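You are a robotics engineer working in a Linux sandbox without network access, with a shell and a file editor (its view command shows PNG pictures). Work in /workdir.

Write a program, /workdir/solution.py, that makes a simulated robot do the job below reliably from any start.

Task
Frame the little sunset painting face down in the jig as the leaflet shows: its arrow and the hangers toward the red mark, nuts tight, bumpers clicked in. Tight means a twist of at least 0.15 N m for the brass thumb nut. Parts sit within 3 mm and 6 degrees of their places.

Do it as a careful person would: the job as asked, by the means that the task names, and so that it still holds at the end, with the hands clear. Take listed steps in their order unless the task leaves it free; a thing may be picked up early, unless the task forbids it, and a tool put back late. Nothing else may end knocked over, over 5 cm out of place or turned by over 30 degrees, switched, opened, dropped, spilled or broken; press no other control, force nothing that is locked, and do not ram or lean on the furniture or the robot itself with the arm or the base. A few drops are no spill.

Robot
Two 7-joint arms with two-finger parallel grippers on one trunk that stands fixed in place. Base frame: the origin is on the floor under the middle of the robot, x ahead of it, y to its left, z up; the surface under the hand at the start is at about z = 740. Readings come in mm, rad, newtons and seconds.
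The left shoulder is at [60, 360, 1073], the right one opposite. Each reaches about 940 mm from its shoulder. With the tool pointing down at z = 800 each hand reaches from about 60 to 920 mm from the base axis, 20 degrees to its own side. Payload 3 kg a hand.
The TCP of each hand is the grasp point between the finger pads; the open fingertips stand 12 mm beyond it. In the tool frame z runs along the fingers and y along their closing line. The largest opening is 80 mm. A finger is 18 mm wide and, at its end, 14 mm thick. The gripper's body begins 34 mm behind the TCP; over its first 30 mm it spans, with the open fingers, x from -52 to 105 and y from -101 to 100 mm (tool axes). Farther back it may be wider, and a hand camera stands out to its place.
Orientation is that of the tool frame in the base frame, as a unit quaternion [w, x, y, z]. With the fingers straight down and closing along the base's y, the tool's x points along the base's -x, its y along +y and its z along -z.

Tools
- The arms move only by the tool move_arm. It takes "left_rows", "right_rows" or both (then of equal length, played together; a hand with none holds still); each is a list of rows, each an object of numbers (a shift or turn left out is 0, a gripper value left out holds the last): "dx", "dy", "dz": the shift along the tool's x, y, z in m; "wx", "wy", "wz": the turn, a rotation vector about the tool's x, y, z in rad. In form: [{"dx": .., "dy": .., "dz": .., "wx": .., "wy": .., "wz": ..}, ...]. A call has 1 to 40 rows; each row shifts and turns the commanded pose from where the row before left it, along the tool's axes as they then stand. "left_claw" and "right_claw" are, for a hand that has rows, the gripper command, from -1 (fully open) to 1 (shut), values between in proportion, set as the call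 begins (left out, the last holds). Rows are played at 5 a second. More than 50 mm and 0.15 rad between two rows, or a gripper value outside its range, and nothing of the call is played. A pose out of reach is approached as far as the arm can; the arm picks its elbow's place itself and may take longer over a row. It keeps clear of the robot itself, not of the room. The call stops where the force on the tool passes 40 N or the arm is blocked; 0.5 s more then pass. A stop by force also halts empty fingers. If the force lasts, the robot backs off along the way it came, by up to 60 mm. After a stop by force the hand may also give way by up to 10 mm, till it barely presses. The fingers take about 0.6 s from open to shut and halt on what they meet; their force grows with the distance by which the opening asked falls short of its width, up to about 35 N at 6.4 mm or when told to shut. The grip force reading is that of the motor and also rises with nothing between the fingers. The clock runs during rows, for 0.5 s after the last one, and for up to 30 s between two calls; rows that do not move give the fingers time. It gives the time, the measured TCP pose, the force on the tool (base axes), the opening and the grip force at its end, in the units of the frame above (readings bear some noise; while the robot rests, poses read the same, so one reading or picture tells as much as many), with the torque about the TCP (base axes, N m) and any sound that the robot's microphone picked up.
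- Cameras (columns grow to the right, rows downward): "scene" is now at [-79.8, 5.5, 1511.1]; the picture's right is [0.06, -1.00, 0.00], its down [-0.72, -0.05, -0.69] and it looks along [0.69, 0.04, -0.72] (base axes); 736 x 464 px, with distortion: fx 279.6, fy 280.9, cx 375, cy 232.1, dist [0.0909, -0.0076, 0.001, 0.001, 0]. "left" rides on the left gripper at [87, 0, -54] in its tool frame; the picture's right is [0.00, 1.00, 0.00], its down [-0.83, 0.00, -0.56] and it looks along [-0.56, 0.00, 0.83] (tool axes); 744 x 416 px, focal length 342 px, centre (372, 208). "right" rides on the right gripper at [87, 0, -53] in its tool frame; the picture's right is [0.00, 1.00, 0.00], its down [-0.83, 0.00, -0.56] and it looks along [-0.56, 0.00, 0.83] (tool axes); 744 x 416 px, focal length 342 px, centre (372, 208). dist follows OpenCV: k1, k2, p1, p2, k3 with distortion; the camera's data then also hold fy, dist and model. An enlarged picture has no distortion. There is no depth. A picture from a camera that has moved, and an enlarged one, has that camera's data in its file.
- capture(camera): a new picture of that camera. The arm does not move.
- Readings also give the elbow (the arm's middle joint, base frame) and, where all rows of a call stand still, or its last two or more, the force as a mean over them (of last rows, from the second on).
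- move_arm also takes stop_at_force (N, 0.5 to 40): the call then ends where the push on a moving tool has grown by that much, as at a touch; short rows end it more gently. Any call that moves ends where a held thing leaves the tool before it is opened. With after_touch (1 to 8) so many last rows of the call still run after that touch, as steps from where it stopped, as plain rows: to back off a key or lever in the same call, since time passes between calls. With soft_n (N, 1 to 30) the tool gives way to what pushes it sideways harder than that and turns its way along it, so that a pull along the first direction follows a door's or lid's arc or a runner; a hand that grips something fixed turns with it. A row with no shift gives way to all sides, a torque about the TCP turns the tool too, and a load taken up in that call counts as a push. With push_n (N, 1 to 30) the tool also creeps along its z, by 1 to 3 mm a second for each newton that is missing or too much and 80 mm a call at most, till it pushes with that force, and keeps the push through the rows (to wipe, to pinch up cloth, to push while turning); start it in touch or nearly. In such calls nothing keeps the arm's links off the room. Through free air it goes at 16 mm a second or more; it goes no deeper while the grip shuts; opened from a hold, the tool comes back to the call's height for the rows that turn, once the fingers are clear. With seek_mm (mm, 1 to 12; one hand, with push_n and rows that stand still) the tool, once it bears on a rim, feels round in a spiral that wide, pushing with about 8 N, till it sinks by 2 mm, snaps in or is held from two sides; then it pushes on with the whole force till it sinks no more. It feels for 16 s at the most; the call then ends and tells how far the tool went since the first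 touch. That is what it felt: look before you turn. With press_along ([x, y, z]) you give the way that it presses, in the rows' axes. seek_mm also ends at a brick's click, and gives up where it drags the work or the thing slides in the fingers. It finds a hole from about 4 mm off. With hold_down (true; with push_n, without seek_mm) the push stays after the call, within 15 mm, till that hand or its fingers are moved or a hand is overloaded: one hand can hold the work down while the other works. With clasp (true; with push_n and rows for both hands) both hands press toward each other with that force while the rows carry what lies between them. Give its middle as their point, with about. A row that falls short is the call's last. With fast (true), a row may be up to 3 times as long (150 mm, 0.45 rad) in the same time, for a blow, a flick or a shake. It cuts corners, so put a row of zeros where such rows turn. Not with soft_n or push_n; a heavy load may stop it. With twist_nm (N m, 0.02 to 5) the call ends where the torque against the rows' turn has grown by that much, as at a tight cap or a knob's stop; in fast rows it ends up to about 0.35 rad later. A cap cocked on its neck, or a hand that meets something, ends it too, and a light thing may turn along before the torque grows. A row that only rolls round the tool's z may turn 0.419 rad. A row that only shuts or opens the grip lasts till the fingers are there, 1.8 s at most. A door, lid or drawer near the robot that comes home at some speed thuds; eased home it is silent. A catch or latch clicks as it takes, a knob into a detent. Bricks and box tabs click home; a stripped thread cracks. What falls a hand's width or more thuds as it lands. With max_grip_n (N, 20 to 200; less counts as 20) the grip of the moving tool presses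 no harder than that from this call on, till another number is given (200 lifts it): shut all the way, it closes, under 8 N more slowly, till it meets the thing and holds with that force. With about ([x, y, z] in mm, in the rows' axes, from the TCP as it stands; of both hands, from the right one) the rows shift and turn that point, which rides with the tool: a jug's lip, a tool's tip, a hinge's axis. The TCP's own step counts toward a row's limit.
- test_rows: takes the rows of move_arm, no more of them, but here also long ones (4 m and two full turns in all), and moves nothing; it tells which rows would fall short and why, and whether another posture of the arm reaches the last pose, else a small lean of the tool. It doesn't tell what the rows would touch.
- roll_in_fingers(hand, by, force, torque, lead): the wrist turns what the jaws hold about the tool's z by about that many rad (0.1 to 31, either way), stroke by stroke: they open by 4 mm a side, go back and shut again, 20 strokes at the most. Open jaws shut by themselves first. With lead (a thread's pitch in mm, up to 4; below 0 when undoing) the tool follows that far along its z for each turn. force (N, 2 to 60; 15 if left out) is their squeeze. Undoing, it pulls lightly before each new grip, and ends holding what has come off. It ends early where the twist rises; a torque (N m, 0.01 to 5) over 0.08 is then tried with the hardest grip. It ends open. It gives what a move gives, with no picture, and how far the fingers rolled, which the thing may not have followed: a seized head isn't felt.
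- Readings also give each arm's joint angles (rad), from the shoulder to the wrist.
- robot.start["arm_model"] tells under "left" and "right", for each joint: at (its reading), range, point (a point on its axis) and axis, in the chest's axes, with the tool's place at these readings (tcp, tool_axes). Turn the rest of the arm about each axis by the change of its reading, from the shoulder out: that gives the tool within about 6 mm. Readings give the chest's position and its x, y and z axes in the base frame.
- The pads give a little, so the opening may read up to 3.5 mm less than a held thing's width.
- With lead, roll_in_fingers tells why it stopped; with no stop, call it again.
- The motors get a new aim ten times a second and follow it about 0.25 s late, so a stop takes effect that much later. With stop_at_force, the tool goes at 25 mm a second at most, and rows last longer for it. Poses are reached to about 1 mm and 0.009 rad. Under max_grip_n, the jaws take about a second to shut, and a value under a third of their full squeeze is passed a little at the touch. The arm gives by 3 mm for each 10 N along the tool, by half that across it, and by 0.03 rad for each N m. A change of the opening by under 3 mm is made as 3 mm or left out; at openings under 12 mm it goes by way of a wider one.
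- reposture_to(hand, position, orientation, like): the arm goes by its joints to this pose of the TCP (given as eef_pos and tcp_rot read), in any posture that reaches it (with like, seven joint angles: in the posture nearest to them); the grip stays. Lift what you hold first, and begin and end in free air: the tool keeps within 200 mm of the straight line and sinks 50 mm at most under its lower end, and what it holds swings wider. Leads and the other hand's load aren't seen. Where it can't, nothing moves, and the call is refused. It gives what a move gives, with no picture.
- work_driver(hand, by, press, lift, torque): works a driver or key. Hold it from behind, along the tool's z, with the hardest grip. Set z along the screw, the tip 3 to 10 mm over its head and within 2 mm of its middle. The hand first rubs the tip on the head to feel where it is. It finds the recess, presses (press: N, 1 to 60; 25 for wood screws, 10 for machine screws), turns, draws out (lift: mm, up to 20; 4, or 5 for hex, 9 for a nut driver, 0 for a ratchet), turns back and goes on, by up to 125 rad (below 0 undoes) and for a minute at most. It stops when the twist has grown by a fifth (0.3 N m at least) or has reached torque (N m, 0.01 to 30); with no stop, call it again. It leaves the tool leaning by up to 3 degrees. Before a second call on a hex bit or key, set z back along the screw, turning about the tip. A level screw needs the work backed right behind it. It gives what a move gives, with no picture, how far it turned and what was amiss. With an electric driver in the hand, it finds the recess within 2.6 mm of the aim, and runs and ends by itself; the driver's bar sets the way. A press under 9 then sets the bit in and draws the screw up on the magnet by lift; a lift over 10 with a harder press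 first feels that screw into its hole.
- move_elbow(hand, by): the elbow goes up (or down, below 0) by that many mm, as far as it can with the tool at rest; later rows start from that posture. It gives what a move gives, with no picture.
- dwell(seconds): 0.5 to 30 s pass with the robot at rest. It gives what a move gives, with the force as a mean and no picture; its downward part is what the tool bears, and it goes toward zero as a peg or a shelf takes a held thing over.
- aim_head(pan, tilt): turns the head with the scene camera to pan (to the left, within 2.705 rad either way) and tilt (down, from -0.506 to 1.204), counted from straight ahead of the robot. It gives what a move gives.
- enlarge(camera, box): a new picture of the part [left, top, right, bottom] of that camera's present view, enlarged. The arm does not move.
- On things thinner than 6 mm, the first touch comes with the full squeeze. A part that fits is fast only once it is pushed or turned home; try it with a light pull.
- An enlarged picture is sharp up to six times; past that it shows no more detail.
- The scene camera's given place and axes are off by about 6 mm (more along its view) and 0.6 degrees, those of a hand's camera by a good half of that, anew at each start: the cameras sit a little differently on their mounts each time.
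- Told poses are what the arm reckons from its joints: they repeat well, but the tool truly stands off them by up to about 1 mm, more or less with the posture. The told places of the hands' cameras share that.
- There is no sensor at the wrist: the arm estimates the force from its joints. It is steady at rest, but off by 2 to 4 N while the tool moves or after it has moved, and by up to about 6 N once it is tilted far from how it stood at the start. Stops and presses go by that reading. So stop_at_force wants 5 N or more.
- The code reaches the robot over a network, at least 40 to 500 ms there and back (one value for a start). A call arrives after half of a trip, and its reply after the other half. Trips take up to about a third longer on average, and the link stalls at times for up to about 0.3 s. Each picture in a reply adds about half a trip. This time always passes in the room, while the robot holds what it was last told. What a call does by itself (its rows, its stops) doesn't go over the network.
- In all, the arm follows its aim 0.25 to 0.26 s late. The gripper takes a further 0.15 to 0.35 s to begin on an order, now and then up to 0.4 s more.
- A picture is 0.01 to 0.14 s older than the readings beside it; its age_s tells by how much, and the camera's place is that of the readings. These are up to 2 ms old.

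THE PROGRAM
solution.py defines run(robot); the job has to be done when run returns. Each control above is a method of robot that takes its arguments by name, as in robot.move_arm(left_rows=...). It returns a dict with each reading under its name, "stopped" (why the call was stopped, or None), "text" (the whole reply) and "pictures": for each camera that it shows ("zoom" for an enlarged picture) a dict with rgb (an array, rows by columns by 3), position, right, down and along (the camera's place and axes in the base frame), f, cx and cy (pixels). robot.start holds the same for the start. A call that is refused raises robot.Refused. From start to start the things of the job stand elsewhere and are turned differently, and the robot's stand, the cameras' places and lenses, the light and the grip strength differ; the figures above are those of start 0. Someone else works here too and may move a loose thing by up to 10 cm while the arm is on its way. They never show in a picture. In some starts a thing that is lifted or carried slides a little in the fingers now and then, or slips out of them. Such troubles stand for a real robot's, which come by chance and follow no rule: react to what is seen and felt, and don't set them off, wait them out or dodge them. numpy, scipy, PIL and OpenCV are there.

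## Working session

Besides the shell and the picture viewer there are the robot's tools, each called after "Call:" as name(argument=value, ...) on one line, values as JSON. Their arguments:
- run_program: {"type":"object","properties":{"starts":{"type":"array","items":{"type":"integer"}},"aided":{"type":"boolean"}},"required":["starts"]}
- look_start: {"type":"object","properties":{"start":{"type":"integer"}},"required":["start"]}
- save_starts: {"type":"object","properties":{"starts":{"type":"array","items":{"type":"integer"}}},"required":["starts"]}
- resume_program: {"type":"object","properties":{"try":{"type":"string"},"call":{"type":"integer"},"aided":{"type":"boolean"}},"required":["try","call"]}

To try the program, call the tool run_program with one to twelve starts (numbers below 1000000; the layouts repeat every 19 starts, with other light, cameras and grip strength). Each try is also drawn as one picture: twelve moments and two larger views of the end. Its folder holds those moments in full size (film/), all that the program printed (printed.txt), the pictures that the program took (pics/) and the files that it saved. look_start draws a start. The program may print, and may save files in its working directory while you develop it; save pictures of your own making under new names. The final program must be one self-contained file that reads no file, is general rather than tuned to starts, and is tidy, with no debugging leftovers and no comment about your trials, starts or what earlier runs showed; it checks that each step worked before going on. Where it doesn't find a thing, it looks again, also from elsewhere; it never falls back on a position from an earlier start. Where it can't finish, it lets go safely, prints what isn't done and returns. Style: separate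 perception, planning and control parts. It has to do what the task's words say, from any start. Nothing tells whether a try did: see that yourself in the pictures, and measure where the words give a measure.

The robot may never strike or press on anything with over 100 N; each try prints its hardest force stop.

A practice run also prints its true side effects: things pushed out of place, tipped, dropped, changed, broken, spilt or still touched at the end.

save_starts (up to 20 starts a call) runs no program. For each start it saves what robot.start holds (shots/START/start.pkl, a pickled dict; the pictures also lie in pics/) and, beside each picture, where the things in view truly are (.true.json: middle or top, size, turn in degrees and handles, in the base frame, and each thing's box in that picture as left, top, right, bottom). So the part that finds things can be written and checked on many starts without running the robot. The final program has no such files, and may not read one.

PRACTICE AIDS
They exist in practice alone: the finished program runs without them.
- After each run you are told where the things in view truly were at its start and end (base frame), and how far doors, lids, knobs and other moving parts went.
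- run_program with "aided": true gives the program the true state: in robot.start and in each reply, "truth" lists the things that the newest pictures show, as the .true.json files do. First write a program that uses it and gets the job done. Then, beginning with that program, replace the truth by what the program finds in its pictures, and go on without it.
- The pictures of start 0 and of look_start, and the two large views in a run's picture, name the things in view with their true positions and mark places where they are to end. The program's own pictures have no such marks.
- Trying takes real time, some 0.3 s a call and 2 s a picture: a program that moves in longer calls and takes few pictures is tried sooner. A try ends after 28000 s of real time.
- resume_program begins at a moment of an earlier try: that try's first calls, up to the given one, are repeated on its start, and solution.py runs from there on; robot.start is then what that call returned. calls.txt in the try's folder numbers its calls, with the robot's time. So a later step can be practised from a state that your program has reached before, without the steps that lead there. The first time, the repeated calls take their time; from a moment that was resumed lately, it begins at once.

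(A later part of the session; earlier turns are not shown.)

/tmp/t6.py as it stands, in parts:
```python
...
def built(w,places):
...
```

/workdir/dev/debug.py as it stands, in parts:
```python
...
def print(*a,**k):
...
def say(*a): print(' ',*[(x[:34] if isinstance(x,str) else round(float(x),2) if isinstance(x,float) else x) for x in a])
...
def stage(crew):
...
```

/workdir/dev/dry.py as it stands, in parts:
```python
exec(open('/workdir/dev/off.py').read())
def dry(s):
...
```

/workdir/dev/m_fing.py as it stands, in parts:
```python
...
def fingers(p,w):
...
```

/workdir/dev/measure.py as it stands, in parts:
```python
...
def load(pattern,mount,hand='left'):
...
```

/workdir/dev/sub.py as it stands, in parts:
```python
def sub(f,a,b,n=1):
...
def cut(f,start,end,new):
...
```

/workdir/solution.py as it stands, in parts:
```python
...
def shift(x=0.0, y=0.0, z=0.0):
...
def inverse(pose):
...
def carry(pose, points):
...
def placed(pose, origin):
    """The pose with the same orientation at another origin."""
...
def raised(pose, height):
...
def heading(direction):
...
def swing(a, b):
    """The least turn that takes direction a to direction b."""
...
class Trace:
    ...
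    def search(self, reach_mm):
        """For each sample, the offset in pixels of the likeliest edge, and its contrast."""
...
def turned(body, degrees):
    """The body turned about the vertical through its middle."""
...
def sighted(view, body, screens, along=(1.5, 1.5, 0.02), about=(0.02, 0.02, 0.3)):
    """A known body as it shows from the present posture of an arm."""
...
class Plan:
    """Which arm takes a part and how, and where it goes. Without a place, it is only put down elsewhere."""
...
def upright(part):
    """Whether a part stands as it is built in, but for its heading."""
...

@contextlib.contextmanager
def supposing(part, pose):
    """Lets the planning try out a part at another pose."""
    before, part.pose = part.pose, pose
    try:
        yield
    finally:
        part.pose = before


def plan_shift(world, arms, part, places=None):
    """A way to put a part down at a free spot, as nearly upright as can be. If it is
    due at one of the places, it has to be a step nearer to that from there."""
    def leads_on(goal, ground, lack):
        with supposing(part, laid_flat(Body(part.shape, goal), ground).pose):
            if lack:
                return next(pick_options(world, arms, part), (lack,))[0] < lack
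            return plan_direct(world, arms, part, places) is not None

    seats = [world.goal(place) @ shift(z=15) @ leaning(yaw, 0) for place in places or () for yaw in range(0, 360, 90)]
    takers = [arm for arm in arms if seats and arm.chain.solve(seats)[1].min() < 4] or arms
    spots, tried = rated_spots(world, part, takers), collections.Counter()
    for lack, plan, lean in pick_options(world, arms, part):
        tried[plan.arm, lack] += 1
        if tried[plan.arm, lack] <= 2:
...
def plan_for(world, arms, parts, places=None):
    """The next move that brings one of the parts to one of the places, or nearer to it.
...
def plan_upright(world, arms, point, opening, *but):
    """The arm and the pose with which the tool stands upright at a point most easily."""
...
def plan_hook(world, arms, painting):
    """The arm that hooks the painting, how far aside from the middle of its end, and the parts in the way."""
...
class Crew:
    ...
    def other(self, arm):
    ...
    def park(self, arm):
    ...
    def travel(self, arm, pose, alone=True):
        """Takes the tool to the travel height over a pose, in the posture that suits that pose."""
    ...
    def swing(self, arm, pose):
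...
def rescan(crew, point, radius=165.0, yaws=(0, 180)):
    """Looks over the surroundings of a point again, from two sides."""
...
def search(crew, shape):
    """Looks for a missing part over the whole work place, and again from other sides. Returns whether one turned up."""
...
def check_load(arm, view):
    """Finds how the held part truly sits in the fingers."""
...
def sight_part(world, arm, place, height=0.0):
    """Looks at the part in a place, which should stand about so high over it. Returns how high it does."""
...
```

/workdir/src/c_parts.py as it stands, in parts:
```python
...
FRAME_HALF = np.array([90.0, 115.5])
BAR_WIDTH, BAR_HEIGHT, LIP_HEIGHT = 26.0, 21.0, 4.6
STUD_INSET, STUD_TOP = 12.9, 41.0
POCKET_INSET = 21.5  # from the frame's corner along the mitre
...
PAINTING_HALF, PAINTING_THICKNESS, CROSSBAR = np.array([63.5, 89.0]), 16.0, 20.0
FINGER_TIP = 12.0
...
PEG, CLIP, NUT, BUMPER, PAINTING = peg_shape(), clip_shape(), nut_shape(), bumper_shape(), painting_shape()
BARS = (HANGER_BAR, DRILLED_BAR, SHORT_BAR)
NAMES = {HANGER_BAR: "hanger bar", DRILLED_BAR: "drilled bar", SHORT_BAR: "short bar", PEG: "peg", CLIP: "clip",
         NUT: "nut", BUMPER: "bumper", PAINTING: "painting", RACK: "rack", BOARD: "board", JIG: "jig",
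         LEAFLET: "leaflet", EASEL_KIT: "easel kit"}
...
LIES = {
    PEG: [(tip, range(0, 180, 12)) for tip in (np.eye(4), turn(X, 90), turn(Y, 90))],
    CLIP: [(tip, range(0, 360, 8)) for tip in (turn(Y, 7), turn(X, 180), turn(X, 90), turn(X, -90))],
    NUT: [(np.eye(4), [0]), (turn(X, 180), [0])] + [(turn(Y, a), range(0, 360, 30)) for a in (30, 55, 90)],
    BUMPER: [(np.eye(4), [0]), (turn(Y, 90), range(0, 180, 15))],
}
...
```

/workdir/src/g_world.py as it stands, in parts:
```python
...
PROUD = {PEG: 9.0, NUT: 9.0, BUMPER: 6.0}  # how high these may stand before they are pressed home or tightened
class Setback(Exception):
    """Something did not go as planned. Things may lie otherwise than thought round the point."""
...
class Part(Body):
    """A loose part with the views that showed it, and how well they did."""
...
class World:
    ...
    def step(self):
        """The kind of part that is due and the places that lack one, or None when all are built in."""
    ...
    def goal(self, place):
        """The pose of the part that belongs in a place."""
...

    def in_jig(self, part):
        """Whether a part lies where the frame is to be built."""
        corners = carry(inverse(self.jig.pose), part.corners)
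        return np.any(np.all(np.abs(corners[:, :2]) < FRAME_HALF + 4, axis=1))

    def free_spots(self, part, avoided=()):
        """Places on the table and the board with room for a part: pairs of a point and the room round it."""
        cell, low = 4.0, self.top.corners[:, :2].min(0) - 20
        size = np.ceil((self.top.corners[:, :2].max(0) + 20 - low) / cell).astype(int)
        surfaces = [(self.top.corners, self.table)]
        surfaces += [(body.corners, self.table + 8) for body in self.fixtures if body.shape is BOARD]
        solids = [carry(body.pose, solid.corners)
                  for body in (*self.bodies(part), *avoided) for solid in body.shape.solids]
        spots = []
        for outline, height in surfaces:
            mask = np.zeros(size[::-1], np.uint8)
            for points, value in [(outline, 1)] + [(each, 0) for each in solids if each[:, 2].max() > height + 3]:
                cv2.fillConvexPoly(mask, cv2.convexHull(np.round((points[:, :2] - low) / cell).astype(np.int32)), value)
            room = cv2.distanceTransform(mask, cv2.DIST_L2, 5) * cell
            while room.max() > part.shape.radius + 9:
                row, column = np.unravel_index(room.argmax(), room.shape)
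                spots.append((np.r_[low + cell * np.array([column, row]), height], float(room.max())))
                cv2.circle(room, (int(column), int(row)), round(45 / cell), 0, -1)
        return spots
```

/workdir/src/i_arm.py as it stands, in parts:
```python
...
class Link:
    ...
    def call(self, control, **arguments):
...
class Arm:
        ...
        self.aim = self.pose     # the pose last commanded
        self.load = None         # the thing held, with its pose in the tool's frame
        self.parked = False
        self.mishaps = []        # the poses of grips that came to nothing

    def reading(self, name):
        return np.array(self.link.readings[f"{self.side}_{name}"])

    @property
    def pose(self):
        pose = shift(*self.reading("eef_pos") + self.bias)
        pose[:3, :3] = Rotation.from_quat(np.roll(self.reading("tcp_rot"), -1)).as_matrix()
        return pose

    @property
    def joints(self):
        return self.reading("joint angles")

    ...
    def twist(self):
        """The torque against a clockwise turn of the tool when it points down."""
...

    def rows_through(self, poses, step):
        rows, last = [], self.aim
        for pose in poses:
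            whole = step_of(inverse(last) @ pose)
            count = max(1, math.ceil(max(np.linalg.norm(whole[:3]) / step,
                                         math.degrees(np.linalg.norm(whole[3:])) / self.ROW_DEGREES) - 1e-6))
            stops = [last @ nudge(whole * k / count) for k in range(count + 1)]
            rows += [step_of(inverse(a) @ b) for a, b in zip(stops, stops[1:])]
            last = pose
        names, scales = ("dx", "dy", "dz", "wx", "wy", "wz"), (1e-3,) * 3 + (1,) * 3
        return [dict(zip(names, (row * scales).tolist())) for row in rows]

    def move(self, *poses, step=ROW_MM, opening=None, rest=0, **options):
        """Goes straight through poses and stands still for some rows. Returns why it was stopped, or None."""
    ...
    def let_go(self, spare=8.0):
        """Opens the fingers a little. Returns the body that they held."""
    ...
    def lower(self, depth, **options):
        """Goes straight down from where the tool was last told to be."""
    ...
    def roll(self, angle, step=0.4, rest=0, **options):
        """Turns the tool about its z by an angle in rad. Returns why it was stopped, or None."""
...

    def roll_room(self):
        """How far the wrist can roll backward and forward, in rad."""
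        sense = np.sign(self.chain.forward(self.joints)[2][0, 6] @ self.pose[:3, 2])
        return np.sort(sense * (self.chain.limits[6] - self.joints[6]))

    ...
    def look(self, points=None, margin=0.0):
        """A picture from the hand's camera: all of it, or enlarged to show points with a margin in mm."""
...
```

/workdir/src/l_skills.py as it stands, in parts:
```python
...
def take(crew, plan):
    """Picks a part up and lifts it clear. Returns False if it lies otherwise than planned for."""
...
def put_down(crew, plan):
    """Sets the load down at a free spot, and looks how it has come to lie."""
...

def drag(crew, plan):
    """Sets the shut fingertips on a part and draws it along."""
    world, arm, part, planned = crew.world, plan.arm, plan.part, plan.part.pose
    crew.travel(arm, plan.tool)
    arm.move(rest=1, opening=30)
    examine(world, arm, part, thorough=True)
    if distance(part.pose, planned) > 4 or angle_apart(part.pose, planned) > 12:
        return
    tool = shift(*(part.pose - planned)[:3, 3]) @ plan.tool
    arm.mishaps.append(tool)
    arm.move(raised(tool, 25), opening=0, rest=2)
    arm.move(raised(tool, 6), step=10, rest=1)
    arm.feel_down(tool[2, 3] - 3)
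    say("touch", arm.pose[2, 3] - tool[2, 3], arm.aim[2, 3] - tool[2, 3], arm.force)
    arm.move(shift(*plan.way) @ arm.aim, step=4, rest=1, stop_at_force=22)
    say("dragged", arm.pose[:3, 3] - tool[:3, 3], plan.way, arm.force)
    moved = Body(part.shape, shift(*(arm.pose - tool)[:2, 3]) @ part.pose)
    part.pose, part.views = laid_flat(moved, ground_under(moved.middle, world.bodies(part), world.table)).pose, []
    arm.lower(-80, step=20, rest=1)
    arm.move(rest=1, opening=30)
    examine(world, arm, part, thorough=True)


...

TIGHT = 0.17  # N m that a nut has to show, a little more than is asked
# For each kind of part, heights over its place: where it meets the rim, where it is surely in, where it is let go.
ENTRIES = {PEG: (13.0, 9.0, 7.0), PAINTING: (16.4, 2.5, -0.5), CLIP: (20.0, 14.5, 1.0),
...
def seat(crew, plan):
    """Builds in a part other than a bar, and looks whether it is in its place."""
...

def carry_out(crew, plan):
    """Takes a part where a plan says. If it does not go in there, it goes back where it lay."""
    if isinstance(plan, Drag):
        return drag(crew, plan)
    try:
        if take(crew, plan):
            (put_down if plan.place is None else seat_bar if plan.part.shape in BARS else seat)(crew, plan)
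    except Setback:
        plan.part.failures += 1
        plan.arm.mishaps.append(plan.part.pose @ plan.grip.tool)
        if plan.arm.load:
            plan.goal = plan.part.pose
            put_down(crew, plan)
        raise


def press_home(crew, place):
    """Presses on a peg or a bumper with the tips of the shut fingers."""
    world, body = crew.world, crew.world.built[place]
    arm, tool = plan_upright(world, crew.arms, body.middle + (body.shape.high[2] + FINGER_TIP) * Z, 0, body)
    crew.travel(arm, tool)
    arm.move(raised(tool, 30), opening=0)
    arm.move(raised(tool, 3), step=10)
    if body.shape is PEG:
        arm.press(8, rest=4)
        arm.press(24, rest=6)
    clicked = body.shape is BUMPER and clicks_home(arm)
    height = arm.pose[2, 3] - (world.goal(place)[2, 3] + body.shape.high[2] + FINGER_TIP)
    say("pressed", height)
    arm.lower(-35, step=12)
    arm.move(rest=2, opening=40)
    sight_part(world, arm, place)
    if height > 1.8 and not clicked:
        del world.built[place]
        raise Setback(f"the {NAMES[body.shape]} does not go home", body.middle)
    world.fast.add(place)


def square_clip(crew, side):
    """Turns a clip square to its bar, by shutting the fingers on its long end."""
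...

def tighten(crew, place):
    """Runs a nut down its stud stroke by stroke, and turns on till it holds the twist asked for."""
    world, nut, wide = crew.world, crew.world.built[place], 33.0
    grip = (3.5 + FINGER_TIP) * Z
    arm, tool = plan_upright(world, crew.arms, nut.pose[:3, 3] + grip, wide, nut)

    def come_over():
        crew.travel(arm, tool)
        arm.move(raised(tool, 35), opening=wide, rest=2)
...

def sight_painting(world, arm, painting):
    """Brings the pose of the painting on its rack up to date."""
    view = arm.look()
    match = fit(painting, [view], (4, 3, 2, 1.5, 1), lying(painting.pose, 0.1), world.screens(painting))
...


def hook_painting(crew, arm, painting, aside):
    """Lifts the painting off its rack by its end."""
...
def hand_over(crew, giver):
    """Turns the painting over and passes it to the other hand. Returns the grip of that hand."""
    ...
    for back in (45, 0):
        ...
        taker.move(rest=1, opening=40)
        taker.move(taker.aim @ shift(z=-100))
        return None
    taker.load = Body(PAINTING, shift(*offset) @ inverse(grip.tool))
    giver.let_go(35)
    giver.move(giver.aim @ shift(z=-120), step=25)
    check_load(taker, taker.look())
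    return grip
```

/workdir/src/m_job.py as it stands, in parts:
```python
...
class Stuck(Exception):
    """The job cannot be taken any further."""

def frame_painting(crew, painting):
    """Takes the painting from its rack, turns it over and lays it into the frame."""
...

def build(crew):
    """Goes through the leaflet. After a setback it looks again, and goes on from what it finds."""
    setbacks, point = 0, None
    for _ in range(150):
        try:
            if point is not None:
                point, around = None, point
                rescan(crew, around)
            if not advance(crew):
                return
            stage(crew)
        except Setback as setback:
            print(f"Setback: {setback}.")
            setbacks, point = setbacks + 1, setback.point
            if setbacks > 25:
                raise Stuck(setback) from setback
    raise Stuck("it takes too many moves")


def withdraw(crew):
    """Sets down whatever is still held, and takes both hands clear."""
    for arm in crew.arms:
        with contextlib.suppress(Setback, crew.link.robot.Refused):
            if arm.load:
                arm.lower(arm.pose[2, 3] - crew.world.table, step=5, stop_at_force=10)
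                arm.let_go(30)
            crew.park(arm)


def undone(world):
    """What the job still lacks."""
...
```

Call:
resume_program(try="036_start29", call=544, aided=true)

```text
start 29: the program ran to its end; ended at 1757 s after 251 calls; force stops 0; side effects: none; picture: runs/038_start29/film.png
truly, at the start (base frame, mm): hanger frame bar middle [726.0, 446.0, 760.0], turned 3.0 degrees; drilled frame bar middle [715.0, 300.0, 760.0], turned -8.0 degrees; short frame bar middle [606.0, 366.0, 760.0], turned -1.0 degrees; short frame bar middle [766.0, 568.0, 760.0], turned -15.0 degrees; yellow bow-tie peg middle [522.0, 107.0, 746.0], turned 155.0 degrees; white canvas clip middle [528.0, 266.0, 743.0], turned 132.0 degrees; yellow bow-tie peg middle [586.0, -101.0, 754.0], turned -25.0 degrees; white canvas clip middle [541.0, -212.0, 748.0], turned -103.0 degrees; yellow bow-tie peg middle [550.0, -358.0, 746.0], turned -166.0 degrees; white canvas clip middle [740.0, -79.0, 743.0], turned -154.0 degrees; yellow bow-tie peg middle [813.0, -363.0, 746.0], turned 133.0 degrees; white canvas clip middle [500.0, -88.0, 743.0], turned -84.0 degrees; little sunset painting middle [803.0, -237.0, 780.0], turned -91.0 degrees; brass thumb nut middle [533.0, 56.0, 745.0], turned -105.0 degrees; brass thumb nut middle [635.0, -370.0, 745.0], turned 3.0 degrees; brass thumb nut middle [489.0, -243.0, 745.0], turned -59.0 degrees
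truly, at the end (base frame, mm): hanger frame bar middle [749.0, 104.0, 772.0], turned 90.0 degrees; drilled frame bar middle [600.0, 104.0, 772.0], turned -90.0 degrees; short frame bar middle [674.0, 205.0, 772.0], turned -180.0 degrees; short frame bar middle [674.0, 4.0, 772.0], turned 0.0 degrees; yellow bow-tie peg middle [750.0, 205.0, 766.0], turned 134.0 degrees; white canvas clip middle [748.0, 104.0, 773.0], turned 89.0 degrees; white canvas clip middle [674.0, 204.0, 773.0], turned 179.0 degrees; yellow bow-tie peg middle [749.0, 4.0, 766.0], turned -136.0 degrees; white canvas clip middle [675.0, 6.0, 773.0], turned -1.0 degrees; yellow bow-tie peg middle [599.0, 4.0, 766.0], turned 135.0 degrees; white canvas clip middle [602.0, 104.0, 773.0], turned -89.0 degrees; little sunset painting middle [674.0, 105.0, 765.0], turned 90.0 degrees; brass thumb nut middle [533.0, 56.0, 745.0], turned -105.0 degrees; brass thumb nut middle [674.0, 1.0, 784.0], turned 65.0 degrees; brass thumb nut middle [752.0, 104.0, 784.0], turned 138.0 degrees; brass thumb nut middle [597.0, 104.0, 784.0], turned -164.0 degrees
nut ('nut', 3) right h 4.44 (789.0, 93.0)
 rif None | ['fingers rolled: 18.85'] 120 64 1.72 (787.0, 93.0)
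 rif None | ['fingers rolled: 15.708'] 111 62 -0.38 (785.0, -82.0)
 rif the twist at the wrist rose to the torque asked for | ['fingers rolled: 3.211', 'stopped: the twist at the wrist rose to the torque asked for'] 63 34 -1.18 (784.0, 85.0)
 open [-0.04 -0.22 -0.16 -0.22 -0.13 -0.26 -0.08  0.  ]
 shut [-0.1  -0.02 -0.19 -0.2  -0.17 -0.01  0.02  0.01  0.2   0.03] (784.0, 64.0)
 dwell [-0.08, -0.06, -0.1, -0.04, -0.08, -0.09]
 dwell open [-0.19, -0.19, -0.19, -0.18, -0.19, -0.19]
 h -0.08897996524285645
nut ('nut', 2) right h 5.05 (789.0, -136.0)
 rif None | ['fingers rolled: 18.675'] 127 64 1.75 (787.0, -126.0)
 rif None | ['fingers rolled: 15.708'] 111 61 -1.25 (785.0, 53.0)
 rif the twist at the wrist rose to the torque asked for | ['fingers rolled: 3.892', 'stopped: the twist at the wrist rose to the torque asked for'] 67 35 -2.05 (784.0, -153.0)
 open [-0.09 -0.16 -0.21 -0.17 -0.15 -0.17 -0.11 -0.18]
 shut [-0.29  0.04  0.13  0.04  0.16  0.04 -0.12  0.08  0.02 -0.19] (784.0, -164.0)
 dwell [-0.17, -0.17, -0.18, -0.17, -0.18, -0.17]
 dwell open [-0.14, -0.14, -0.13, -0.13, -0.14, -0.15]
 h 0.051604100402528275
nut ('nut', 0) left h 6.47 (789.0, 171.0)
 stroke None -0.15 -0.12 (789.0, -124.0)
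 stroke None -0.06 -0.15 (788.0, -63.0)
 stroke None -0.01 -0.22 (787.0, 7.0)
 stroke None -0.05 -0.05 (787.0, 69.0)
 stroke None -0.02 -0.1 (786.0, 141.0)
 stroke None -0.13 0.06 (785.0, -157.0)
 stroke None -0.15 -0.1 (785.0, -84.0)
 stroke stopped in row 8 (left hand): the torque -0.16 -0.26 (784.0, 149.0)
 stroke stopped in row 4 (left hand): the torque 0.0 -0.04 (784.0, 141.0)
 open [-0.1  -0.03 -0.07 -0.07 -0.07 -0.12 -0.03 -0.21]
 shut [ 0.17  0.14  0.16  0.07  0.09  0.12 -0.01 -0.11  0.02  0.11] (784.0, 139.0)
 dwell [0.03, -0.01, -0.01, 0.0, 0.02, -0.03]
 dwell open [-0.13, -0.13, -0.14, -0.14, -0.13, -0.12]
 h 0.5656600435318069
```

```bash
cd /workdir; cat > /tmp/p7.py <<'EOF'
import sys; sys.path.insert(0,'/workdir/dev')
from sub import sub,cut
cut('i_arm.py','    @property\n    def twist(','    def rows_through(','')
sub('i_arm.py','''    def roll_room(''','''    def screw(self, torque):
        """Turns a nut on between the fingers. Returns whether its twist rose to the torque."""
        stopped = self.link.call("roll_in_fingers", hand=self.side, by=12, lead=THREAD_PITCH, force=30, torque=torque)["stopped"]
        self.aim = self.pose
        return "torque asked" in (stopped or "")

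    def roll_room(''')
sub('c_parts.py',"STUD_INSET, STUD_TOP = 12.9, 41.0","STUD_INSET, STUD_TOP, THREAD_PITCH = 12.9, 41.0, 0.8")
sub('l_skills.py','TIGHT = 0.17  # N m that a nut has to show, a little more than is asked\n','')
cut('l_skills.py','def tighten(','def sight_painting(','''def run_down(arm, seat_point, height):
    """Screws a nut down from a height. Returns whether it came to hold well over the twist asked for."""
    def come_to(level):
        arm.move(placed(swing(arm.aim[:3, 2], -Z) @ arm.aim, seat_point + max(level, 0.5) * Z), step=12, opening=NUT_SPAN)

    stroke = 5.2
    for _ in range(math.ceil(max(height, 0) / 0.65) + 2):
        arm.roll(arm.roll_room()[0] + 0.35)
        come_to(height)
        arm.move(rest=1, opening=0)
        if abs(arm.opening - 20) > 3:
            arm.move(rest=1, opening=NUT_SPAN)
            raise Setback("the fingers missed the nut", seat_point)
        stopped = arm.roll(stroke, twist_nm=0.35)
        arm.move(rest=1, opening=NUT_SPAN)
        if stopped:
            break
        height -= THREAD_PITCH * stroke / (2 * math.pi)
    arm.roll(arm.roll_room().mean())
    for torque in (0.3, 0.3, 0.3, 0.25, 0.2):
        come_to(height)
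        height -= 1.5
        tight = arm.screw(torque)
        say("screw", torque, tight, arm.link.readings["stopped"] or "")
        if tight:
            return True
    return False


def tighten(crew, place):
    """Tightens a nut, with its clip square to the bar."""
    world, clip_place, grip = crew.world, ("clip", place[1]), (3.5 + FINGER_TIP) * Z
    arm, tool = plan_upright(world, crew.arms, world.built[place].pose[:3, 3] + grip, NUT_SPAN, world.built[place])

    def inspect(height):
        """How high the nut stands, and how far its clip is turned."""
        crew.travel(arm, tool)
        arm.move(raised(tool, 35), opening=NUT_SPAN, rest=2)
        height, nut = sight_part(world, arm, place, height), world.built[place]
        clip = sighted(arm.look(nut.corners, 30), world.built[clip_place], [nut], (1, 1, 0.02), (0.02, 0.02, 5))
        skew = abs(heading((inverse(world.goal(clip_place)) @ clip.body.pose)[:3, 0]))
        say("nut", height, "clip", clip.support, skew)
        return height, skew

    height, skew = inspect(world.built[place].pose[2, 3] - world.goal(place)[2, 3] - 2)
    for _ in range(2):
        if skew > 3:
            square_clip(crew, place[1])
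            height, skew = inspect(height - 2)
        tight = run_down(arm, world.goal(place)[:3, 3] + grip, height)
        arm.lower(-35, step=12, opening=NUT_SPAN)
        height, skew = inspect(-1)
        if skew < 4.5:
            break
    if height > 2.2 or not tight:
        raise Setback("the nut is not tight yet")
    world.fast.add(place)


''')
sub('l_skills.py','# For each kind of part, heights over','NUT_SPAN = 33.0  # the opening of the fingers round a nut on its stud\n# For each kind of part, heights over')
cut('m_job.py','def frame_painting(','def build(','''def lift_painting(crew, painting):
    """Takes the painting off its rack, once nothing is in the way there or in the frame."""
    world = crew.world
    hook = plan_hook(world, crew.arms, painting)
    if hook is None:
        raise Setback("no finger gets under the painting", painting.middle)
    arm, aside, in_the_way = hook
    if in_the_way:
        return carry_out(crew, plan_for(world, crew.arms, in_the_way))
    rescan(crew, world.jig.pose[:3, 3], 130.0)
    if not world.strays() and painting in world.loose:
        hook_painting(crew, arm, painting, aside)


def frame_painting(crew, giver):
    """Turns over the painting that a hand holds by its end, and lays it into the frame."""
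    world, place = crew.world, ("painting", 0)
    grip = hand_over(crew, giver)
    plan = Plan(Part(PAINTING, world.goal(place)), crew.other(giver), grip, CROSSBAR, place, world.goal(place))
    with or_put_back(crew, plan):
        seat(crew, plan)


def advance(crew):
    """Does the next thing that is due. Returns False when nothing is left to do."""
    world, arms = crew.world, crew.arms
    for arm in arms:
        if arm.load:
            frame_painting(crew, arm)
            return True
    for place, body in world.built.items():
        if body.shape in PROUD and place not in world.fast:
            (tighten if body.shape is NUT else press_home)(crew, place)
            return True
    if world.step() is None:
        return False
    shape, places = world.step()
    parts = [part for part in world.loose if part.certain and part.shape is shape]
    if shape not in LIES and world.strays():
        carry_out(crew, plan_for(world, arms, world.strays()))
    elif not parts:
        if not search(crew, shape):
            raise Stuck(f"no {NAMES[shape]} is to be found")
    elif shape is PAINTING and not upright(parts[0]):
        lift_painting(crew, parts[0])
    else:
        carry_out(crew, plan_for(world, arms, parts, places))
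    return True


def recover(crew, point):
    """After a setback: empties the hands, but for the painting held by its end, and looks round a point."""
    for arm in crew.arms:
        if arm.load and not (arm.load.shape is PAINTING and abs(arm.load.pose[1, 2]) > 0.7):
            point = unload(crew, arm).middle
    if point is not None and not any(arm.load for arm in crew.arms):
        rescan(crew, point)


''')
cut('m_job.py','def build(','def undone(','''def build(crew):
    """Goes through the leaflet. After a setback it looks again, and goes on from what it finds."""
    setbacks, pending = 0, None
    for _ in range(200):
        try:
            if pending:
                pending, point = None, pending.point
                recover(crew, point)
            if not advance(crew):
                return
            stage(crew)
        except Setback as setback:
            print(f"Setback: {setback}.")
            setbacks, pending = setbacks + 1, setback
            if setbacks > 30:
                raise Stuck(setback) from setback
    raise Stuck("it takes too many moves")


def withdraw(crew):
    """Sets down whatever is still held, and takes both hands clear."""
    for arm in crew.arms:
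        with contextlib.suppress(Setback, crew.link.robot.Refused):
            if arm.load:
                unload(crew, arm)
            crew.park(arm)


''')
cut('g_world.py','    def in_jig(','    def free_spots(','''    def strays(self):
        """The small parts that lie where the frame is being built."""
        return [part for part in self.loose if part.certain and part.shape in LIES and np.any(
            np.all(np.abs(carry(inverse(self.jig.pose), part.corners)[:, :2]) < FRAME_HALF + 4, axis=1))]

''')
cut('l_skills.py','def carry_out(','def press_home(','''@contextlib.contextmanager
def or_put_back(crew, plan):
    """If a step goes wrong with the part still in the hand, puts it back where it lay."""
    try:
        yield
    except Setback:
        plan.part.failures += 1
        plan.arm.mishaps.append(plan.part.pose @ plan.grip.tool)
        if plan.arm.load:
            plan.goal = plan.part.pose
            put_down(crew, plan)
        raise


def carry_out(crew, plan):
    """Takes a part where a plan says."""
    if isinstance(plan, Drag):
        return drag(crew, plan)
    with or_put_back(crew, plan):
        if take(crew, plan):
            (put_down if plan.place is None else seat_bar if plan.part.shape in BARS else seat)(crew, plan)


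''')
sub('l_skills.py','def drag(crew','''def unload(crew, arm):
    """Sets the load down on whatever lies under it. Returns it."""
    arm.lower(arm.pose[2, 3] - crew.world.table, step=5, stop_at_force=12)
    body = arm.let_go(20)
    arm.lower(-60, step=20)
    return body


def drag(crew''')
sub('l_skills.py','''        taker.move(taker.aim @ shift(z=-100))
        return None
''','''        taker.move(taker.aim @ shift(z=-100))
        raise Setback("the other hand missed the painting")
''')
sub('l_skills.py','''    giver.move(giver.aim @ shift(z=-120), step=25)
    check_load(taker, taker.look())
''','''    giver.move(giver.aim @ shift(z=-120), step=25)
''')
EOF
python3 /tmp/p7.py; grep -n "in_jig" src/*.py dev/dry.py dev/debug.py; sed -i 's/strays *= *\[.*in_jig.*\]/strays=w.strays() if shape not in LIES else []/' dev/dry.py; cat dev/dry.py; dev/build.sh dev/debug.py; python3 -m pyflakes solution.py 2>/dev/null | head
```

```text
exec(open('/workdir/dev/off.py').read())
def dry(s):
    crew=restore(f'/workdir/dev/stock/{s}.pkl'); w=crew.world; log=[]; t0=time.time()
    for a in crew.arms: a.mishaps=[]
    for sh in LIES:
        for p in sorted([p for p in w.loose if p.shape is sh and p.certain],key=lambda p:-p.support)[KIT[sh]:]: p.support=0.5
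    for p in w.loose:
        if p.shape in LIES and p.certain and p.views: p.pose=grounded(Match(p,p.support,1,1,np.array([p.support]),None),p.views,w.bodies(p),w.table).body.pose
    w.span_table()
    def co(crew,plan):
        p=plan.part
        if isinstance(plan,Drag):
            log.append(f"<DRAG {NAMES[p.shape]} {plan.way[:2].round()} {plan.arm.side[0]} lean{angle_between(plan.tool[:3,2],-Z):.0f}>"); b=Body(p.shape,shift(*plan.way)@p.pose); p.pose=laid_flat(b,ground_under(b.middle,w.bodies(p),w.table)).pose; return
        if plan.place: w.loose.remove(p); w.built[plan.place]=Body(p.shape,plan.goal); w.fast.add(plan.place); log.append(NAMES[p.shape][0]+plan.arm.side[0])
        else:
            b=Body(p.shape,plan.goal); log.append(f"<{NAMES[p.shape]}{stance(p)[1]}.{stance(p)[2]:.0f}{plan.arm.side[0]}>"); p.pose=laid_flat(b,ground_under(b.middle,w.bodies(p),w.table)).pose
        if plan.place and p.shape in PROUD:
            b=w.built[plan.place]; plan_upright(w,crew.arms,b.middle+(b.shape.high[2]+FINGER_TIP)*Z if p.shape is not NUT else b.pose[:3,3]+15.5*Z,33 if p.shape is NUT else 0,b)
    def fp(crew,painting):
        hook=plan_hook(w,crew.arms,painting)
        if hook is None: raise Setback('no hook')
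        if hook[2]: return co(crew,plan_for(w,crew.arms,hook[2]))
        w.loose.remove(painting); w.built['painting',0]=Body(PAINTING,w.goal(('painting',0))); log.append(f'PAINT{hook[0].side[0]}{hook[1]}')
    globals().update(carry_out=co,frame_painting=fp,search=lambda *a:False); DBG['sb']=0
    try:
        for _ in range(60):
            if not advance(crew): break
        else: log.append('LOOP')
    except (Setback,Stuck) as e: log.append(f'FAIL {e} {getattr(e,"point",None)}')
    print(s,f"{time.time()-t0:.0f}s",' '.join(log),flush=True)
for s in map(int,sys.argv[1:]): dry(s)
2941 solution.py
```

Call:
run_program(starts=[38,39,41,42,45,47,49])

```text
start 38: the program ran to its end; ended at 1569 s after 912 calls; force stops 0; side effects: none; picture: runs/039_start38/film.png
truly, at the start (base frame, mm): hanger frame bar middle [761.0, 553.0, 760.0], turned -4.0 degrees; drilled frame bar middle [746.0, 415.0, 760.0], turned 2.0 degrees; short frame bar middle [646.0, 483.0, 760.0], turned 1.0 degrees; short frame bar middle [657.0, 680.0, 760.0], turned -160.0 degrees; yellow bow-tie peg middle [730.0, 28.0, 746.0], turned -102.0 degrees; white canvas clip middle [843.0, 225.0, 743.0], turned 60.0 degrees; yellow bow-tie peg middle [508.0, -43.0, 746.0], turned -2.0 degrees; white canvas clip middle [661.0, -86.0, 756.0], turned 61.0 degrees; yellow bow-tie peg middle [504.0, 87.0, 746.0], turned -48.0 degrees; white canvas clip middle [806.0, -2.0, 743.0], turned -48.0 degrees; yellow bow-tie peg middle [502.0, -201.0, 746.0], turned 83.0 degrees; white canvas clip middle [860.0, 91.0, 743.0], turned 56.0 degrees; little sunset painting middle [798.0, -96.0, 780.0], turned -86.0 degrees; brass thumb nut middle [542.0, 37.0, 745.0], turned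 -169.0 degrees; brass thumb nut middle [530.0, -124.0, 753.0], turned -139.0 degrees; brass thumb nut middle [858.0, -230.0, 745.0], turned 33.0 degrees
truly, at the end (base frame, mm): hanger frame bar middle [750.0, 204.0, 772.0], turned 90.0 degrees; drilled frame bar middle [602.0, 205.0, 772.0], turned -90.0 degrees; short frame bar middle [676.0, 305.0, 772.0], turned 180.0 degrees; short frame bar middle [675.0, 105.0, 772.0], turned 0.0 degrees; yellow bow-tie peg middle [601.0, 105.0, 766.0], turned -46.0 degrees; white canvas clip middle [676.0, 304.0, 773.0], turned -179.0 degrees; yellow bow-tie peg middle [750.0, 104.0, 766.0], turned -136.0 degrees; white canvas clip middle [676.0, 106.0, 773.0], turned 0.0 degrees; white canvas clip middle [603.0, 205.0, 773.0], turned -90.0 degrees; little sunset painting middle [675.0, 205.0, 765.0], turned 90.0 degrees; brass thumb nut middle [599.0, 205.0, 784.0], turned -161.0 degrees; brass thumb nut middle [676.0, 308.0, 784.0], turned 139.0 degrees; brass thumb nut middle [675.0, 102.0, 784.0], turned 53.0 degrees; brass thumb nut middle [753.0, 204.0, 784.0], turned -9.0 degrees; cork bumper middle [599.0, 143.0, 775.0], turned 125.0 degrees
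The painting is framed.
END calls=912 t=1569.2 real=2198 setbacks=0

start 39: the program ran to its end; ended at 1962 s after 1031 calls; force stops 0; side effects: none; picture: runs/039_start39/film.png
truly, at the start (base frame, mm): hanger frame bar middle [621.0, 428.0, 760.0], turned 1.0 degrees; drilled frame bar middle [580.0, 306.0, 760.0], turned 175.0 degrees; short frame bar middle [562.0, 366.0, 760.0], turned 2.0 degrees; short frame bar middle [612.0, 567.0, 760.0], turned 145.0 degrees; yellow bow-tie peg middle [588.0, -319.0, 746.0], turned 92.0 degrees; white canvas clip middle [603.0, 33.0, 755.0], turned 49.0 degrees; yellow bow-tie peg middle [424.0, -105.0, 754.0], turned 104.0 degrees; white canvas clip middle [495.0, -51.0, 745.0], turned 97.0 degrees; yellow bow-tie peg middle [670.0, -89.0, 746.0], turned -171.0 degrees; white canvas clip middle [431.0, -49.0, 743.0], turned 109.0 degrees; yellow bow-tie peg middle [594.0, -59.0, 746.0], turned -167.0 degrees; white canvas clip middle [587.0, 131.0, 755.0], turned 29.0 degrees; little sunset painting middle [700.0, -192.0, 780.0], turned -77.0 degrees; brass thumb nut middle [616.0, -95.0, 745.0], turned -180.0 degrees; brass thumb nut middle [436.0, 36.0, 745.0], turned 126.0 degrees; brass thumb nut middle [638.0, -329.0, 745.0], turned 45.0 degrees
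truly, at the end (base frame, mm): hanger frame bar middle [649.0, 105.0, 772.0], turned 90.0 degrees; drilled frame bar middle [501.0, 105.0, 772.0], turned -90.0 degrees; short frame bar middle [575.0, 205.0, 772.0], turned 180.0 degrees; short frame bar middle [575.0, 5.0, 772.0], turned 0.0 degrees; yellow bow-tie peg middle [500.0, 4.0, 766.0], turned 135.0 degrees; white canvas clip middle [502.0, 105.0, 773.0], turned -89.0 degrees; yellow bow-tie peg middle [649.0, 4.0, 766.0], turned 46.0 degrees; white canvas clip middle [648.0, 105.0, 773.0], turned 90.0 degrees; white canvas clip middle [575.0, 204.0, 773.0], turned -180.0 degrees; yellow bow-tie peg middle [500.0, 205.0, 766.0], turned -135.0 degrees; white canvas clip middle [575.0, 6.0, 773.0], turned 0.0 degrees; little sunset painting middle [575.0, 105.0, 765.0], turned 90.0 degrees; brass thumb nut middle [575.0, 208.0, 784.0], turned 105.0 degrees; brass thumb nut middle [652.0, 105.0, 784.0], turned 47.0 degrees; brass thumb nut middle [575.0, 2.0, 784.0], turned 107.0 degrees; brass thumb nut middle [498.0, 105.0, 784.0], turned 31.0 degrees
Setback: the short bar is not where it was.
The painting is framed.
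END calls=1031 t=1962.1 real=2515 setbacks=1

start 41: the program ran to its end; ended at 1761 s after 971 calls; force stops 1, the hardest at 40 N; side effects: none; picture: runs/039_start41/film.png
truly, at the start (base frame, mm): hanger frame bar middle [526.0, 439.0, 760.0], turned -35.0 degrees; drilled frame bar middle [513.0, 314.0, 760.0], turned -2.0 degrees; short frame bar middle [692.0, 202.0, 760.0], turned 85.0 degrees; short frame bar middle [636.0, 575.0, 760.0], turned 170.0 degrees; yellow bow-tie peg middle [468.0, -246.0, 754.0], turned 117.0 degrees; white canvas clip middle [502.0, 110.0, 755.0], turned 168.0 degrees; yellow bow-tie peg middle [434.0, -252.0, 754.0], turned 103.0 degrees; white canvas clip middle [586.0, 75.0, 755.0], turned -58.0 degrees; yellow bow-tie peg middle [692.0, -77.0, 746.0], turned -46.0 degrees; white canvas clip middle [540.0, -367.0, 743.0], turned 117.0 degrees; yellow bow-tie peg middle [487.0, -308.0, 754.0], turned -98.0 degrees; white canvas clip middle [347.0, -193.0, 743.0], turned -53.0 degrees; little sunset painting middle [656.0, -223.0, 780.0], turned -83.0 degrees; brass thumb nut middle [467.0, -169.0, 753.0], turned 102.0 degrees; brass thumb nut middle [581.0, -87.0, 745.0], turned -118.0 degrees; brass thumb nut middle [445.0, -65.0, 745.0], turned 171.0 degrees
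truly, at the end (base frame, mm): hanger frame bar middle [600.0, 105.0, 772.0], turned 90.0 degrees; drilled frame bar middle [451.0, 105.0, 772.0], turned -90.0 degrees; short frame bar middle [526.0, 205.0, 772.0], turned 180.0 degrees; short frame bar middle [525.0, 5.0, 772.0], turned 0.0 degrees; yellow bow-tie peg middle [451.0, 206.0, 766.0], turned -136.0 degrees; white canvas clip middle [525.0, 6.0, 773.0], turned 0.0 degrees; white canvas clip middle [525.0, 204.0, 773.0], turned -180.0 degrees; white canvas clip middle [452.0, 105.0, 773.0], turned -89.0 degrees; yellow bow-tie peg middle [600.0, 4.0, 766.0], turned -135.0 degrees; white canvas clip middle [599.0, 104.0, 773.0], turned 90.0 degrees; little sunset painting middle [525.0, 105.0, 765.0], turned 90.0 degrees; brass thumb nut middle [526.0, 208.0, 784.0], turned 35.0 degrees; brass thumb nut middle [603.0, 105.0, 784.0], turned -152.0 degrees; brass thumb nut middle [448.0, 105.0, 784.0], turned 137.0 degrees; brass thumb nut middle [525.0, 2.0, 784.0], turned 47.0 degrees; cork bumper middle [448.0, 43.0, 775.0], turned -92.0 degrees
Setback: the drilled bar does not go down into the jig.
The painting is framed.
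END calls=971 t=1761.2 real=2303 setbacks=1

start 42: the program ran to its end; ended at 573 s after 158 calls; force stops 0; side effects: none; picture: runs/039_start42/film.png
truly, at the start (base frame, mm): hanger frame bar middle [509.0, 302.0, 760.0], turned 6.0 degrees; drilled frame bar middle [556.0, 151.0, 760.0], turned -5.0 degrees; short frame bar middle [535.0, 216.0, 760.0], turned 176.0 degrees; short frame bar middle [397.0, 405.0, 760.0], turned 167.0 degrees; yellow bow-tie peg middle [633.0, -176.0, 746.0], turned -160.0 degrees; white canvas clip middle [612.0, -496.0, 743.0], turned 107.0 degrees; yellow bow-tie peg middle [499.0, -519.0, 746.0], turned -54.0 degrees; white canvas clip middle [427.0, -524.0, 743.0], turned 41.0 degrees; yellow bow-tie peg middle [488.0, -294.0, 746.0], turned 109.0 degrees; white canvas clip middle [342.0, 3.0, 750.0], turned -48.0 degrees; yellow bow-tie peg middle [603.0, -222.0, 746.0], turned -105.0 degrees; white canvas clip middle [409.0, -324.0, 751.0], turned -149.0 degrees; little sunset painting middle [579.0, -342.0, 780.0], turned -89.0 degrees; brass thumb nut middle [337.0, -487.0, 750.0], turned -9.0 degrees; brass thumb nut middle [351.0, -312.0, 753.0], turned 40.0 degrees; brass thumb nut middle [347.0, -176.0, 749.0], turned 56.0 degrees
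truly, at the end (base frame, mm): hanger frame bar middle [509.0, 302.0, 760.0], turned 6.0 degrees; drilled frame bar middle [556.0, 151.0, 760.0], turned -5.0 degrees; short frame bar middle [535.0, 216.0, 760.0], turned 176.0 degrees; short frame bar middle [397.0, 405.0, 760.0], turned 167.0 degrees; yellow bow-tie peg middle [633.0, -176.0, 746.0], turned -160.0 degrees; white canvas clip middle [612.0, -496.0, 743.0], turned 107.0 degrees; yellow bow-tie peg middle [499.0, -519.0, 746.0], turned -54.0 degrees; white canvas clip middle [427.0, -524.0, 743.0], turned 41.0 degrees; yellow bow-tie peg middle [488.0, -294.0, 746.0], turned 109.0 degrees; white canvas clip middle [342.0, 3.0, 750.0], turned -48.0 degrees; yellow bow-tie peg middle [603.0, -222.0, 746.0], turned -105.0 degrees; white canvas clip middle [409.0, -324.0, 751.0], turned -149.0 degrees; little sunset painting middle [579.0, -342.0, 780.0], turned -89.0 degrees; brass thumb nut middle [337.0, -487.0, 750.0], turned -9.0 degrees; brass thumb nut middle [351.0, -312.0, 753.0], turned 40.0 degrees; brass thumb nut middle [347.0, -176.0, 749.0], turned 56.0 degrees
Setback: neither hand gets at the hanger bar.
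Setback: neither hand gets at the hanger bar.
Setback: neither hand gets at the hanger bar.
Setback: neither hand gets at the hanger bar.
Setback: neither hand gets at the hanger bar.
Setback: neither hand gets at the hanger bar.
Setback: the nut is not where it was.
Setback: neither hand gets at the hanger bar.
Setback: the nut is not where it was.
Setback: neither hand gets at the hanger bar.
Setback: neither hand gets at the hanger bar.
Setback: neither hand gets at the hanger bar.
Setback: neither hand gets at the hanger bar.
Stopped: DEV setback cap: neither hand gets at the hanger bar.
Not done: hanger bar not in place, drilled bar not in place, short bar not in place, short bar not in place, peg not in place, peg not in place, peg not in place, peg not in place, painting not in place, clip not in place, clip not in place, clip not in place, clip not in place, nut not in place, nut not in place, nut not in place, nut not in place, bumper not in place, bumper not in place.
END calls=158 t=572.8 real=1035 setbacks=14

start 45: the program ran to its end; ended at 49 s after 25 calls; force stops 0; side effects: none; picture: runs/039_start45/film.png
truly, at the start (base frame, mm): hanger frame bar middle [513.0, 469.0, 760.0], turned 157.0 degrees; drilled frame bar middle [535.0, 358.0, 760.0], turned 0.0 degrees; short frame bar middle [695.0, 224.0, 760.0], turned -93.0 degrees; short frame bar middle [616.0, 614.0, 760.0], turned 24.0 degrees; yellow bow-tie peg middle [674.0, -18.0, 746.0], turned 82.0 degrees; white canvas clip middle [665.0, -289.0, 743.0], turned 7.0 degrees; yellow bow-tie peg middle [461.0, -307.0, 746.0], turned -36.0 degrees; white canvas clip middle [407.0, -11.0, 753.0], turned 162.0 degrees; yellow bow-tie peg middle [373.0,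 178.0, 746.0], turned 136.0 degrees; white canvas clip middle [573.0, 168.0, 755.0], turned -84.0 degrees; yellow bow-tie peg middle [521.0, -16.0, 746.0], turned -18.0 degrees; white canvas clip middle [571.0, 118.0, 755.0], turned 24.0 degrees; little sunset painting middle [650.0, -172.0, 780.0], turned -95.0 degrees; brass thumb nut middle [466.0, -21.0, 750.0], turned -172.0 degrees; brass thumb nut middle [584.0, -25.0, 745.0], turned -119.0 degrees; brass thumb nut middle [508.0, -321.0, 745.0], turned -99.0 degrees
truly, at the end (base frame, mm): hanger frame bar middle [513.0, 469.0, 760.0], turned 157.0 degrees; drilled frame bar middle [535.0, 358.0, 760.0], turned 0.0 degrees; short frame bar middle [695.0, 224.0, 760.0], turned -93.0 degrees; short frame bar middle [616.0, 614.0, 760.0], turned 24.0 degrees; yellow bow-tie peg middle [674.0, -18.0, 746.0], turned 82.0 degrees; white canvas clip middle [665.0, -289.0, 743.0], turned 7.0 degrees; yellow bow-tie peg middle [461.0, -307.0, 746.0], turned -36.0 degrees; white canvas clip middle [407.0, -11.0, 753.0], turned 162.0 degrees; yellow bow-tie peg middle [373.0, 178.0, 746.0], turned 136.0 degrees; white canvas clip middle [573.0, 168.0, 755.0], turned -84.0 degrees; yellow bow-tie peg middle [521.0, -16.0, 746.0], turned -18.0 degrees; white canvas clip middle [571.0, 118.0, 755.0], turned 24.0 degrees; little sunset painting middle [650.0, -172.0, 780.0], turned -95.0 degrees; brass thumb nut middle [466.0, -21.0, 750.0], turned -172.0 degrees; brass thumb nut middle [584.0, -25.0, 745.0], turned -119.0 degrees; brass thumb nut middle [508.0, -321.0, 745.0], turned -99.0 degrees
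Stopped: the jig is nowhere to be seen.
Not done: hanger bar not in place, drilled bar not in place, short bar not in place, short bar not in place, peg not in place, peg not in place, peg not in place, peg not in place, painting not in place, clip not in place, clip not in place, clip not in place, clip not in place, nut not in place, nut not in place, nut not in place, nut not in place, bumper not in place, bumper not in place.
END calls=25 t=48.6 real=38 setbacks=1

start 47: the program ran to its end; ended at 2585 s after 1411 calls; force stops 0; side effects: none; picture: runs/039_start47/film.png
truly, at the start (base frame, mm): hanger frame bar middle [751.0, 472.0, 760.0], turned 0.0 degrees; drilled frame bar middle [731.0, 349.0, 760.0], turned 5.0 degrees; short frame bar middle [696.0, 415.0, 760.0], turned -4.0 degrees; short frame bar middle [699.0, 631.0, 760.0], turned -16.0 degrees; yellow bow-tie peg middle [622.0, -262.0, 754.0], turned 44.0 degrees; white canvas clip middle [703.0, 249.0, 755.0], turned 122.0 degrees; yellow bow-tie peg middle [583.0, -314.0, 746.0], turned -106.0 degrees; white canvas clip middle [834.0, 219.0, 743.0], turned 13.0 degrees; yellow bow-tie peg middle [498.0, -227.0, 746.0], turned 42.0 degrees; white canvas clip middle [868.0, 146.0, 743.0], turned 175.0 degrees; yellow bow-tie peg middle [545.0, -329.0, 746.0], turned 99.0 degrees; white canvas clip middle [695.0, -20.0, 743.0], turned 9.0 degrees; little sunset painting middle [770.0, -147.0, 780.0], turned -88.0 degrees; brass thumb nut middle [558.0, -75.0, 753.0], turned -63.0 degrees; brass thumb nut middle [516.0, 179.0, 745.0], turned 102.0 degrees; brass thumb nut middle [750.0, -52.0, 745.0], turned 136.0 degrees
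truly, at the end (base frame, mm): hanger frame bar middle [750.0, 154.0, 772.0], turned 90.0 degrees; drilled frame bar middle [601.0, 155.0, 772.0], turned -90.0 degrees; short frame bar middle [675.0, 254.0, 772.0], turned 180.0 degrees; short frame bar middle [675.0, 55.0, 772.0], turned 0.0 degrees; white canvas clip middle [676.0, 57.0, 773.0], turned 0.0 degrees; yellow bow-tie peg middle [750.0, 54.0, 766.0], turned -135.0 degrees; white canvas clip middle [603.0, 154.0, 773.0], turned -90.0 degrees; white canvas clip middle [676.0, 253.0, 773.0], turned -180.0 degrees; yellow bow-tie peg middle [600.0, 55.0, 766.0], turned 136.0 degrees; white canvas clip middle [748.0, 154.0, 773.0], turned 91.0 degrees; little sunset painting middle [675.0, 155.0, 765.0], turned 90.0 degrees; brass thumb nut middle [598.0, 155.0, 784.0], turned -85.0 degrees; brass thumb nut middle [753.0, 154.0, 784.0], turned -147.0 degrees; brass thumb nut middle [675.0, 52.0, 784.0], turned -162.0 degrees; brass thumb nut middle [675.0, 257.0, 784.0], turned -152.0 degrees; cork bumper middle [922.0, -162.0, 747.0], turned 26.0 degrees
Setback: the clip slipped out of the fingers.
Setback: the hanger bar does not go down into the jig.
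Setback: the nut slipped out of the fingers.
Setback: something is in the way of the nut.
Setback: something is in the way of the nut.
Setback: the nut slipped out of the fingers.
Setback: the bumper is not where it was.
Setback: the bumper is not where it was.
Setback: the bumper is not where it was.
Setback: the bumper is not where it was.
Setback: the bumper is not where it was.
Setback: the bumper is not where it was.
Setback: the bumper is not where it was.
Stopped: DEV setback cap: the bumper is not where it was.
Not done: bumper not in place.
END calls=1411 t=2584.9 real=2924 setbacks=14

start 49: the program ran to its end; ended at 1715 s after 1048 calls; force stops 1, the hardest at 40 N; side effects: none; picture: runs/039_start49/film.png
truly, at the start (base frame, mm): hanger frame bar middle [650.0, 342.0, 760.0], turned 9.0 degrees; drilled frame bar middle [734.0, 95.0, 760.0], turned 94.0 degrees; short frame bar middle [578.0, 251.0, 760.0], turned 6.0 degrees; short frame bar middle [530.0, 455.0, 760.0], turned -6.0 degrees; yellow bow-tie peg middle [718.0, -160.0, 746.0], turned 57.0 degrees; white canvas clip middle [457.0, -18.0, 755.0], turned 14.0 degrees; yellow bow-tie peg middle [386.0, -140.0, 746.0], turned 168.0 degrees; white canvas clip middle [487.0, -241.0, 751.0], turned 118.0 degrees; yellow bow-tie peg middle [453.0, -462.0, 746.0], turned 4.0 degrees; white canvas clip middle [761.0, -163.0, 743.0], turned 11.0 degrees; yellow bow-tie peg middle [546.0, -456.0, 746.0], turned -117.0 degrees; white canvas clip middle [415.0, -97.0, 743.0], turned -114.0 degrees; little sunset painting middle [668.0, -300.0, 780.0], turned -86.0 degrees; brass thumb nut middle [490.0, 196.0, 745.0], turned -82.0 degrees; brass thumb nut middle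 [628.0, -445.0, 745.0], turned -140.0 degrees; brass thumb nut middle [447.0, 67.0, 749.0], turned -64.0 degrees
truly, at the end (base frame, mm): hanger frame bar middle [649.0, 5.0, 772.0], turned 90.0 degrees; drilled frame bar middle [501.0, 4.0, 772.0], turned -90.0 degrees; short frame bar middle [575.0, 105.0, 772.0], turned -180.0 degrees; short frame bar middle [574.0, -96.0, 772.0], turned 0.0 degrees; yellow bow-tie peg middle [500.0, 105.0, 766.0], turned 45.0 degrees; white canvas clip middle [501.0, 4.0, 773.0], turned -90.0 degrees; yellow bow-tie peg middle [650.0, 105.0, 766.0], turned 134.0 degrees; white canvas clip middle [575.0, 104.0, 773.0], turned 180.0 degrees; yellow bow-tie peg middle [649.0, -96.0, 766.0], turned 44.0 degrees; white canvas clip middle [648.0, 4.0, 773.0], turned 90.0 degrees; yellow bow-tie peg middle [500.0, -96.0, 766.0], turned -45.0 degrees; white canvas clip middle [574.0, -94.0, 773.0], turned 0.0 degrees; little sunset painting middle [575.0, 5.0, 765.0], turned 90.0 degrees; brass thumb nut middle [575.0, 108.0, 784.0], turned -161.0 degrees; brass thumb nut middle [574.0, -99.0, 784.0], turned -75.0 degrees; brass thumb nut middle [652.0, 5.0, 784.0], turned -35.0 degrees
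Setback: the nut is not where it was.
Setback: something is in the way of the nut.
Setback: the nut is not where it was.
The painting is framed.
END calls=1048 t=1715.1 real=2359 setbacks=3
```

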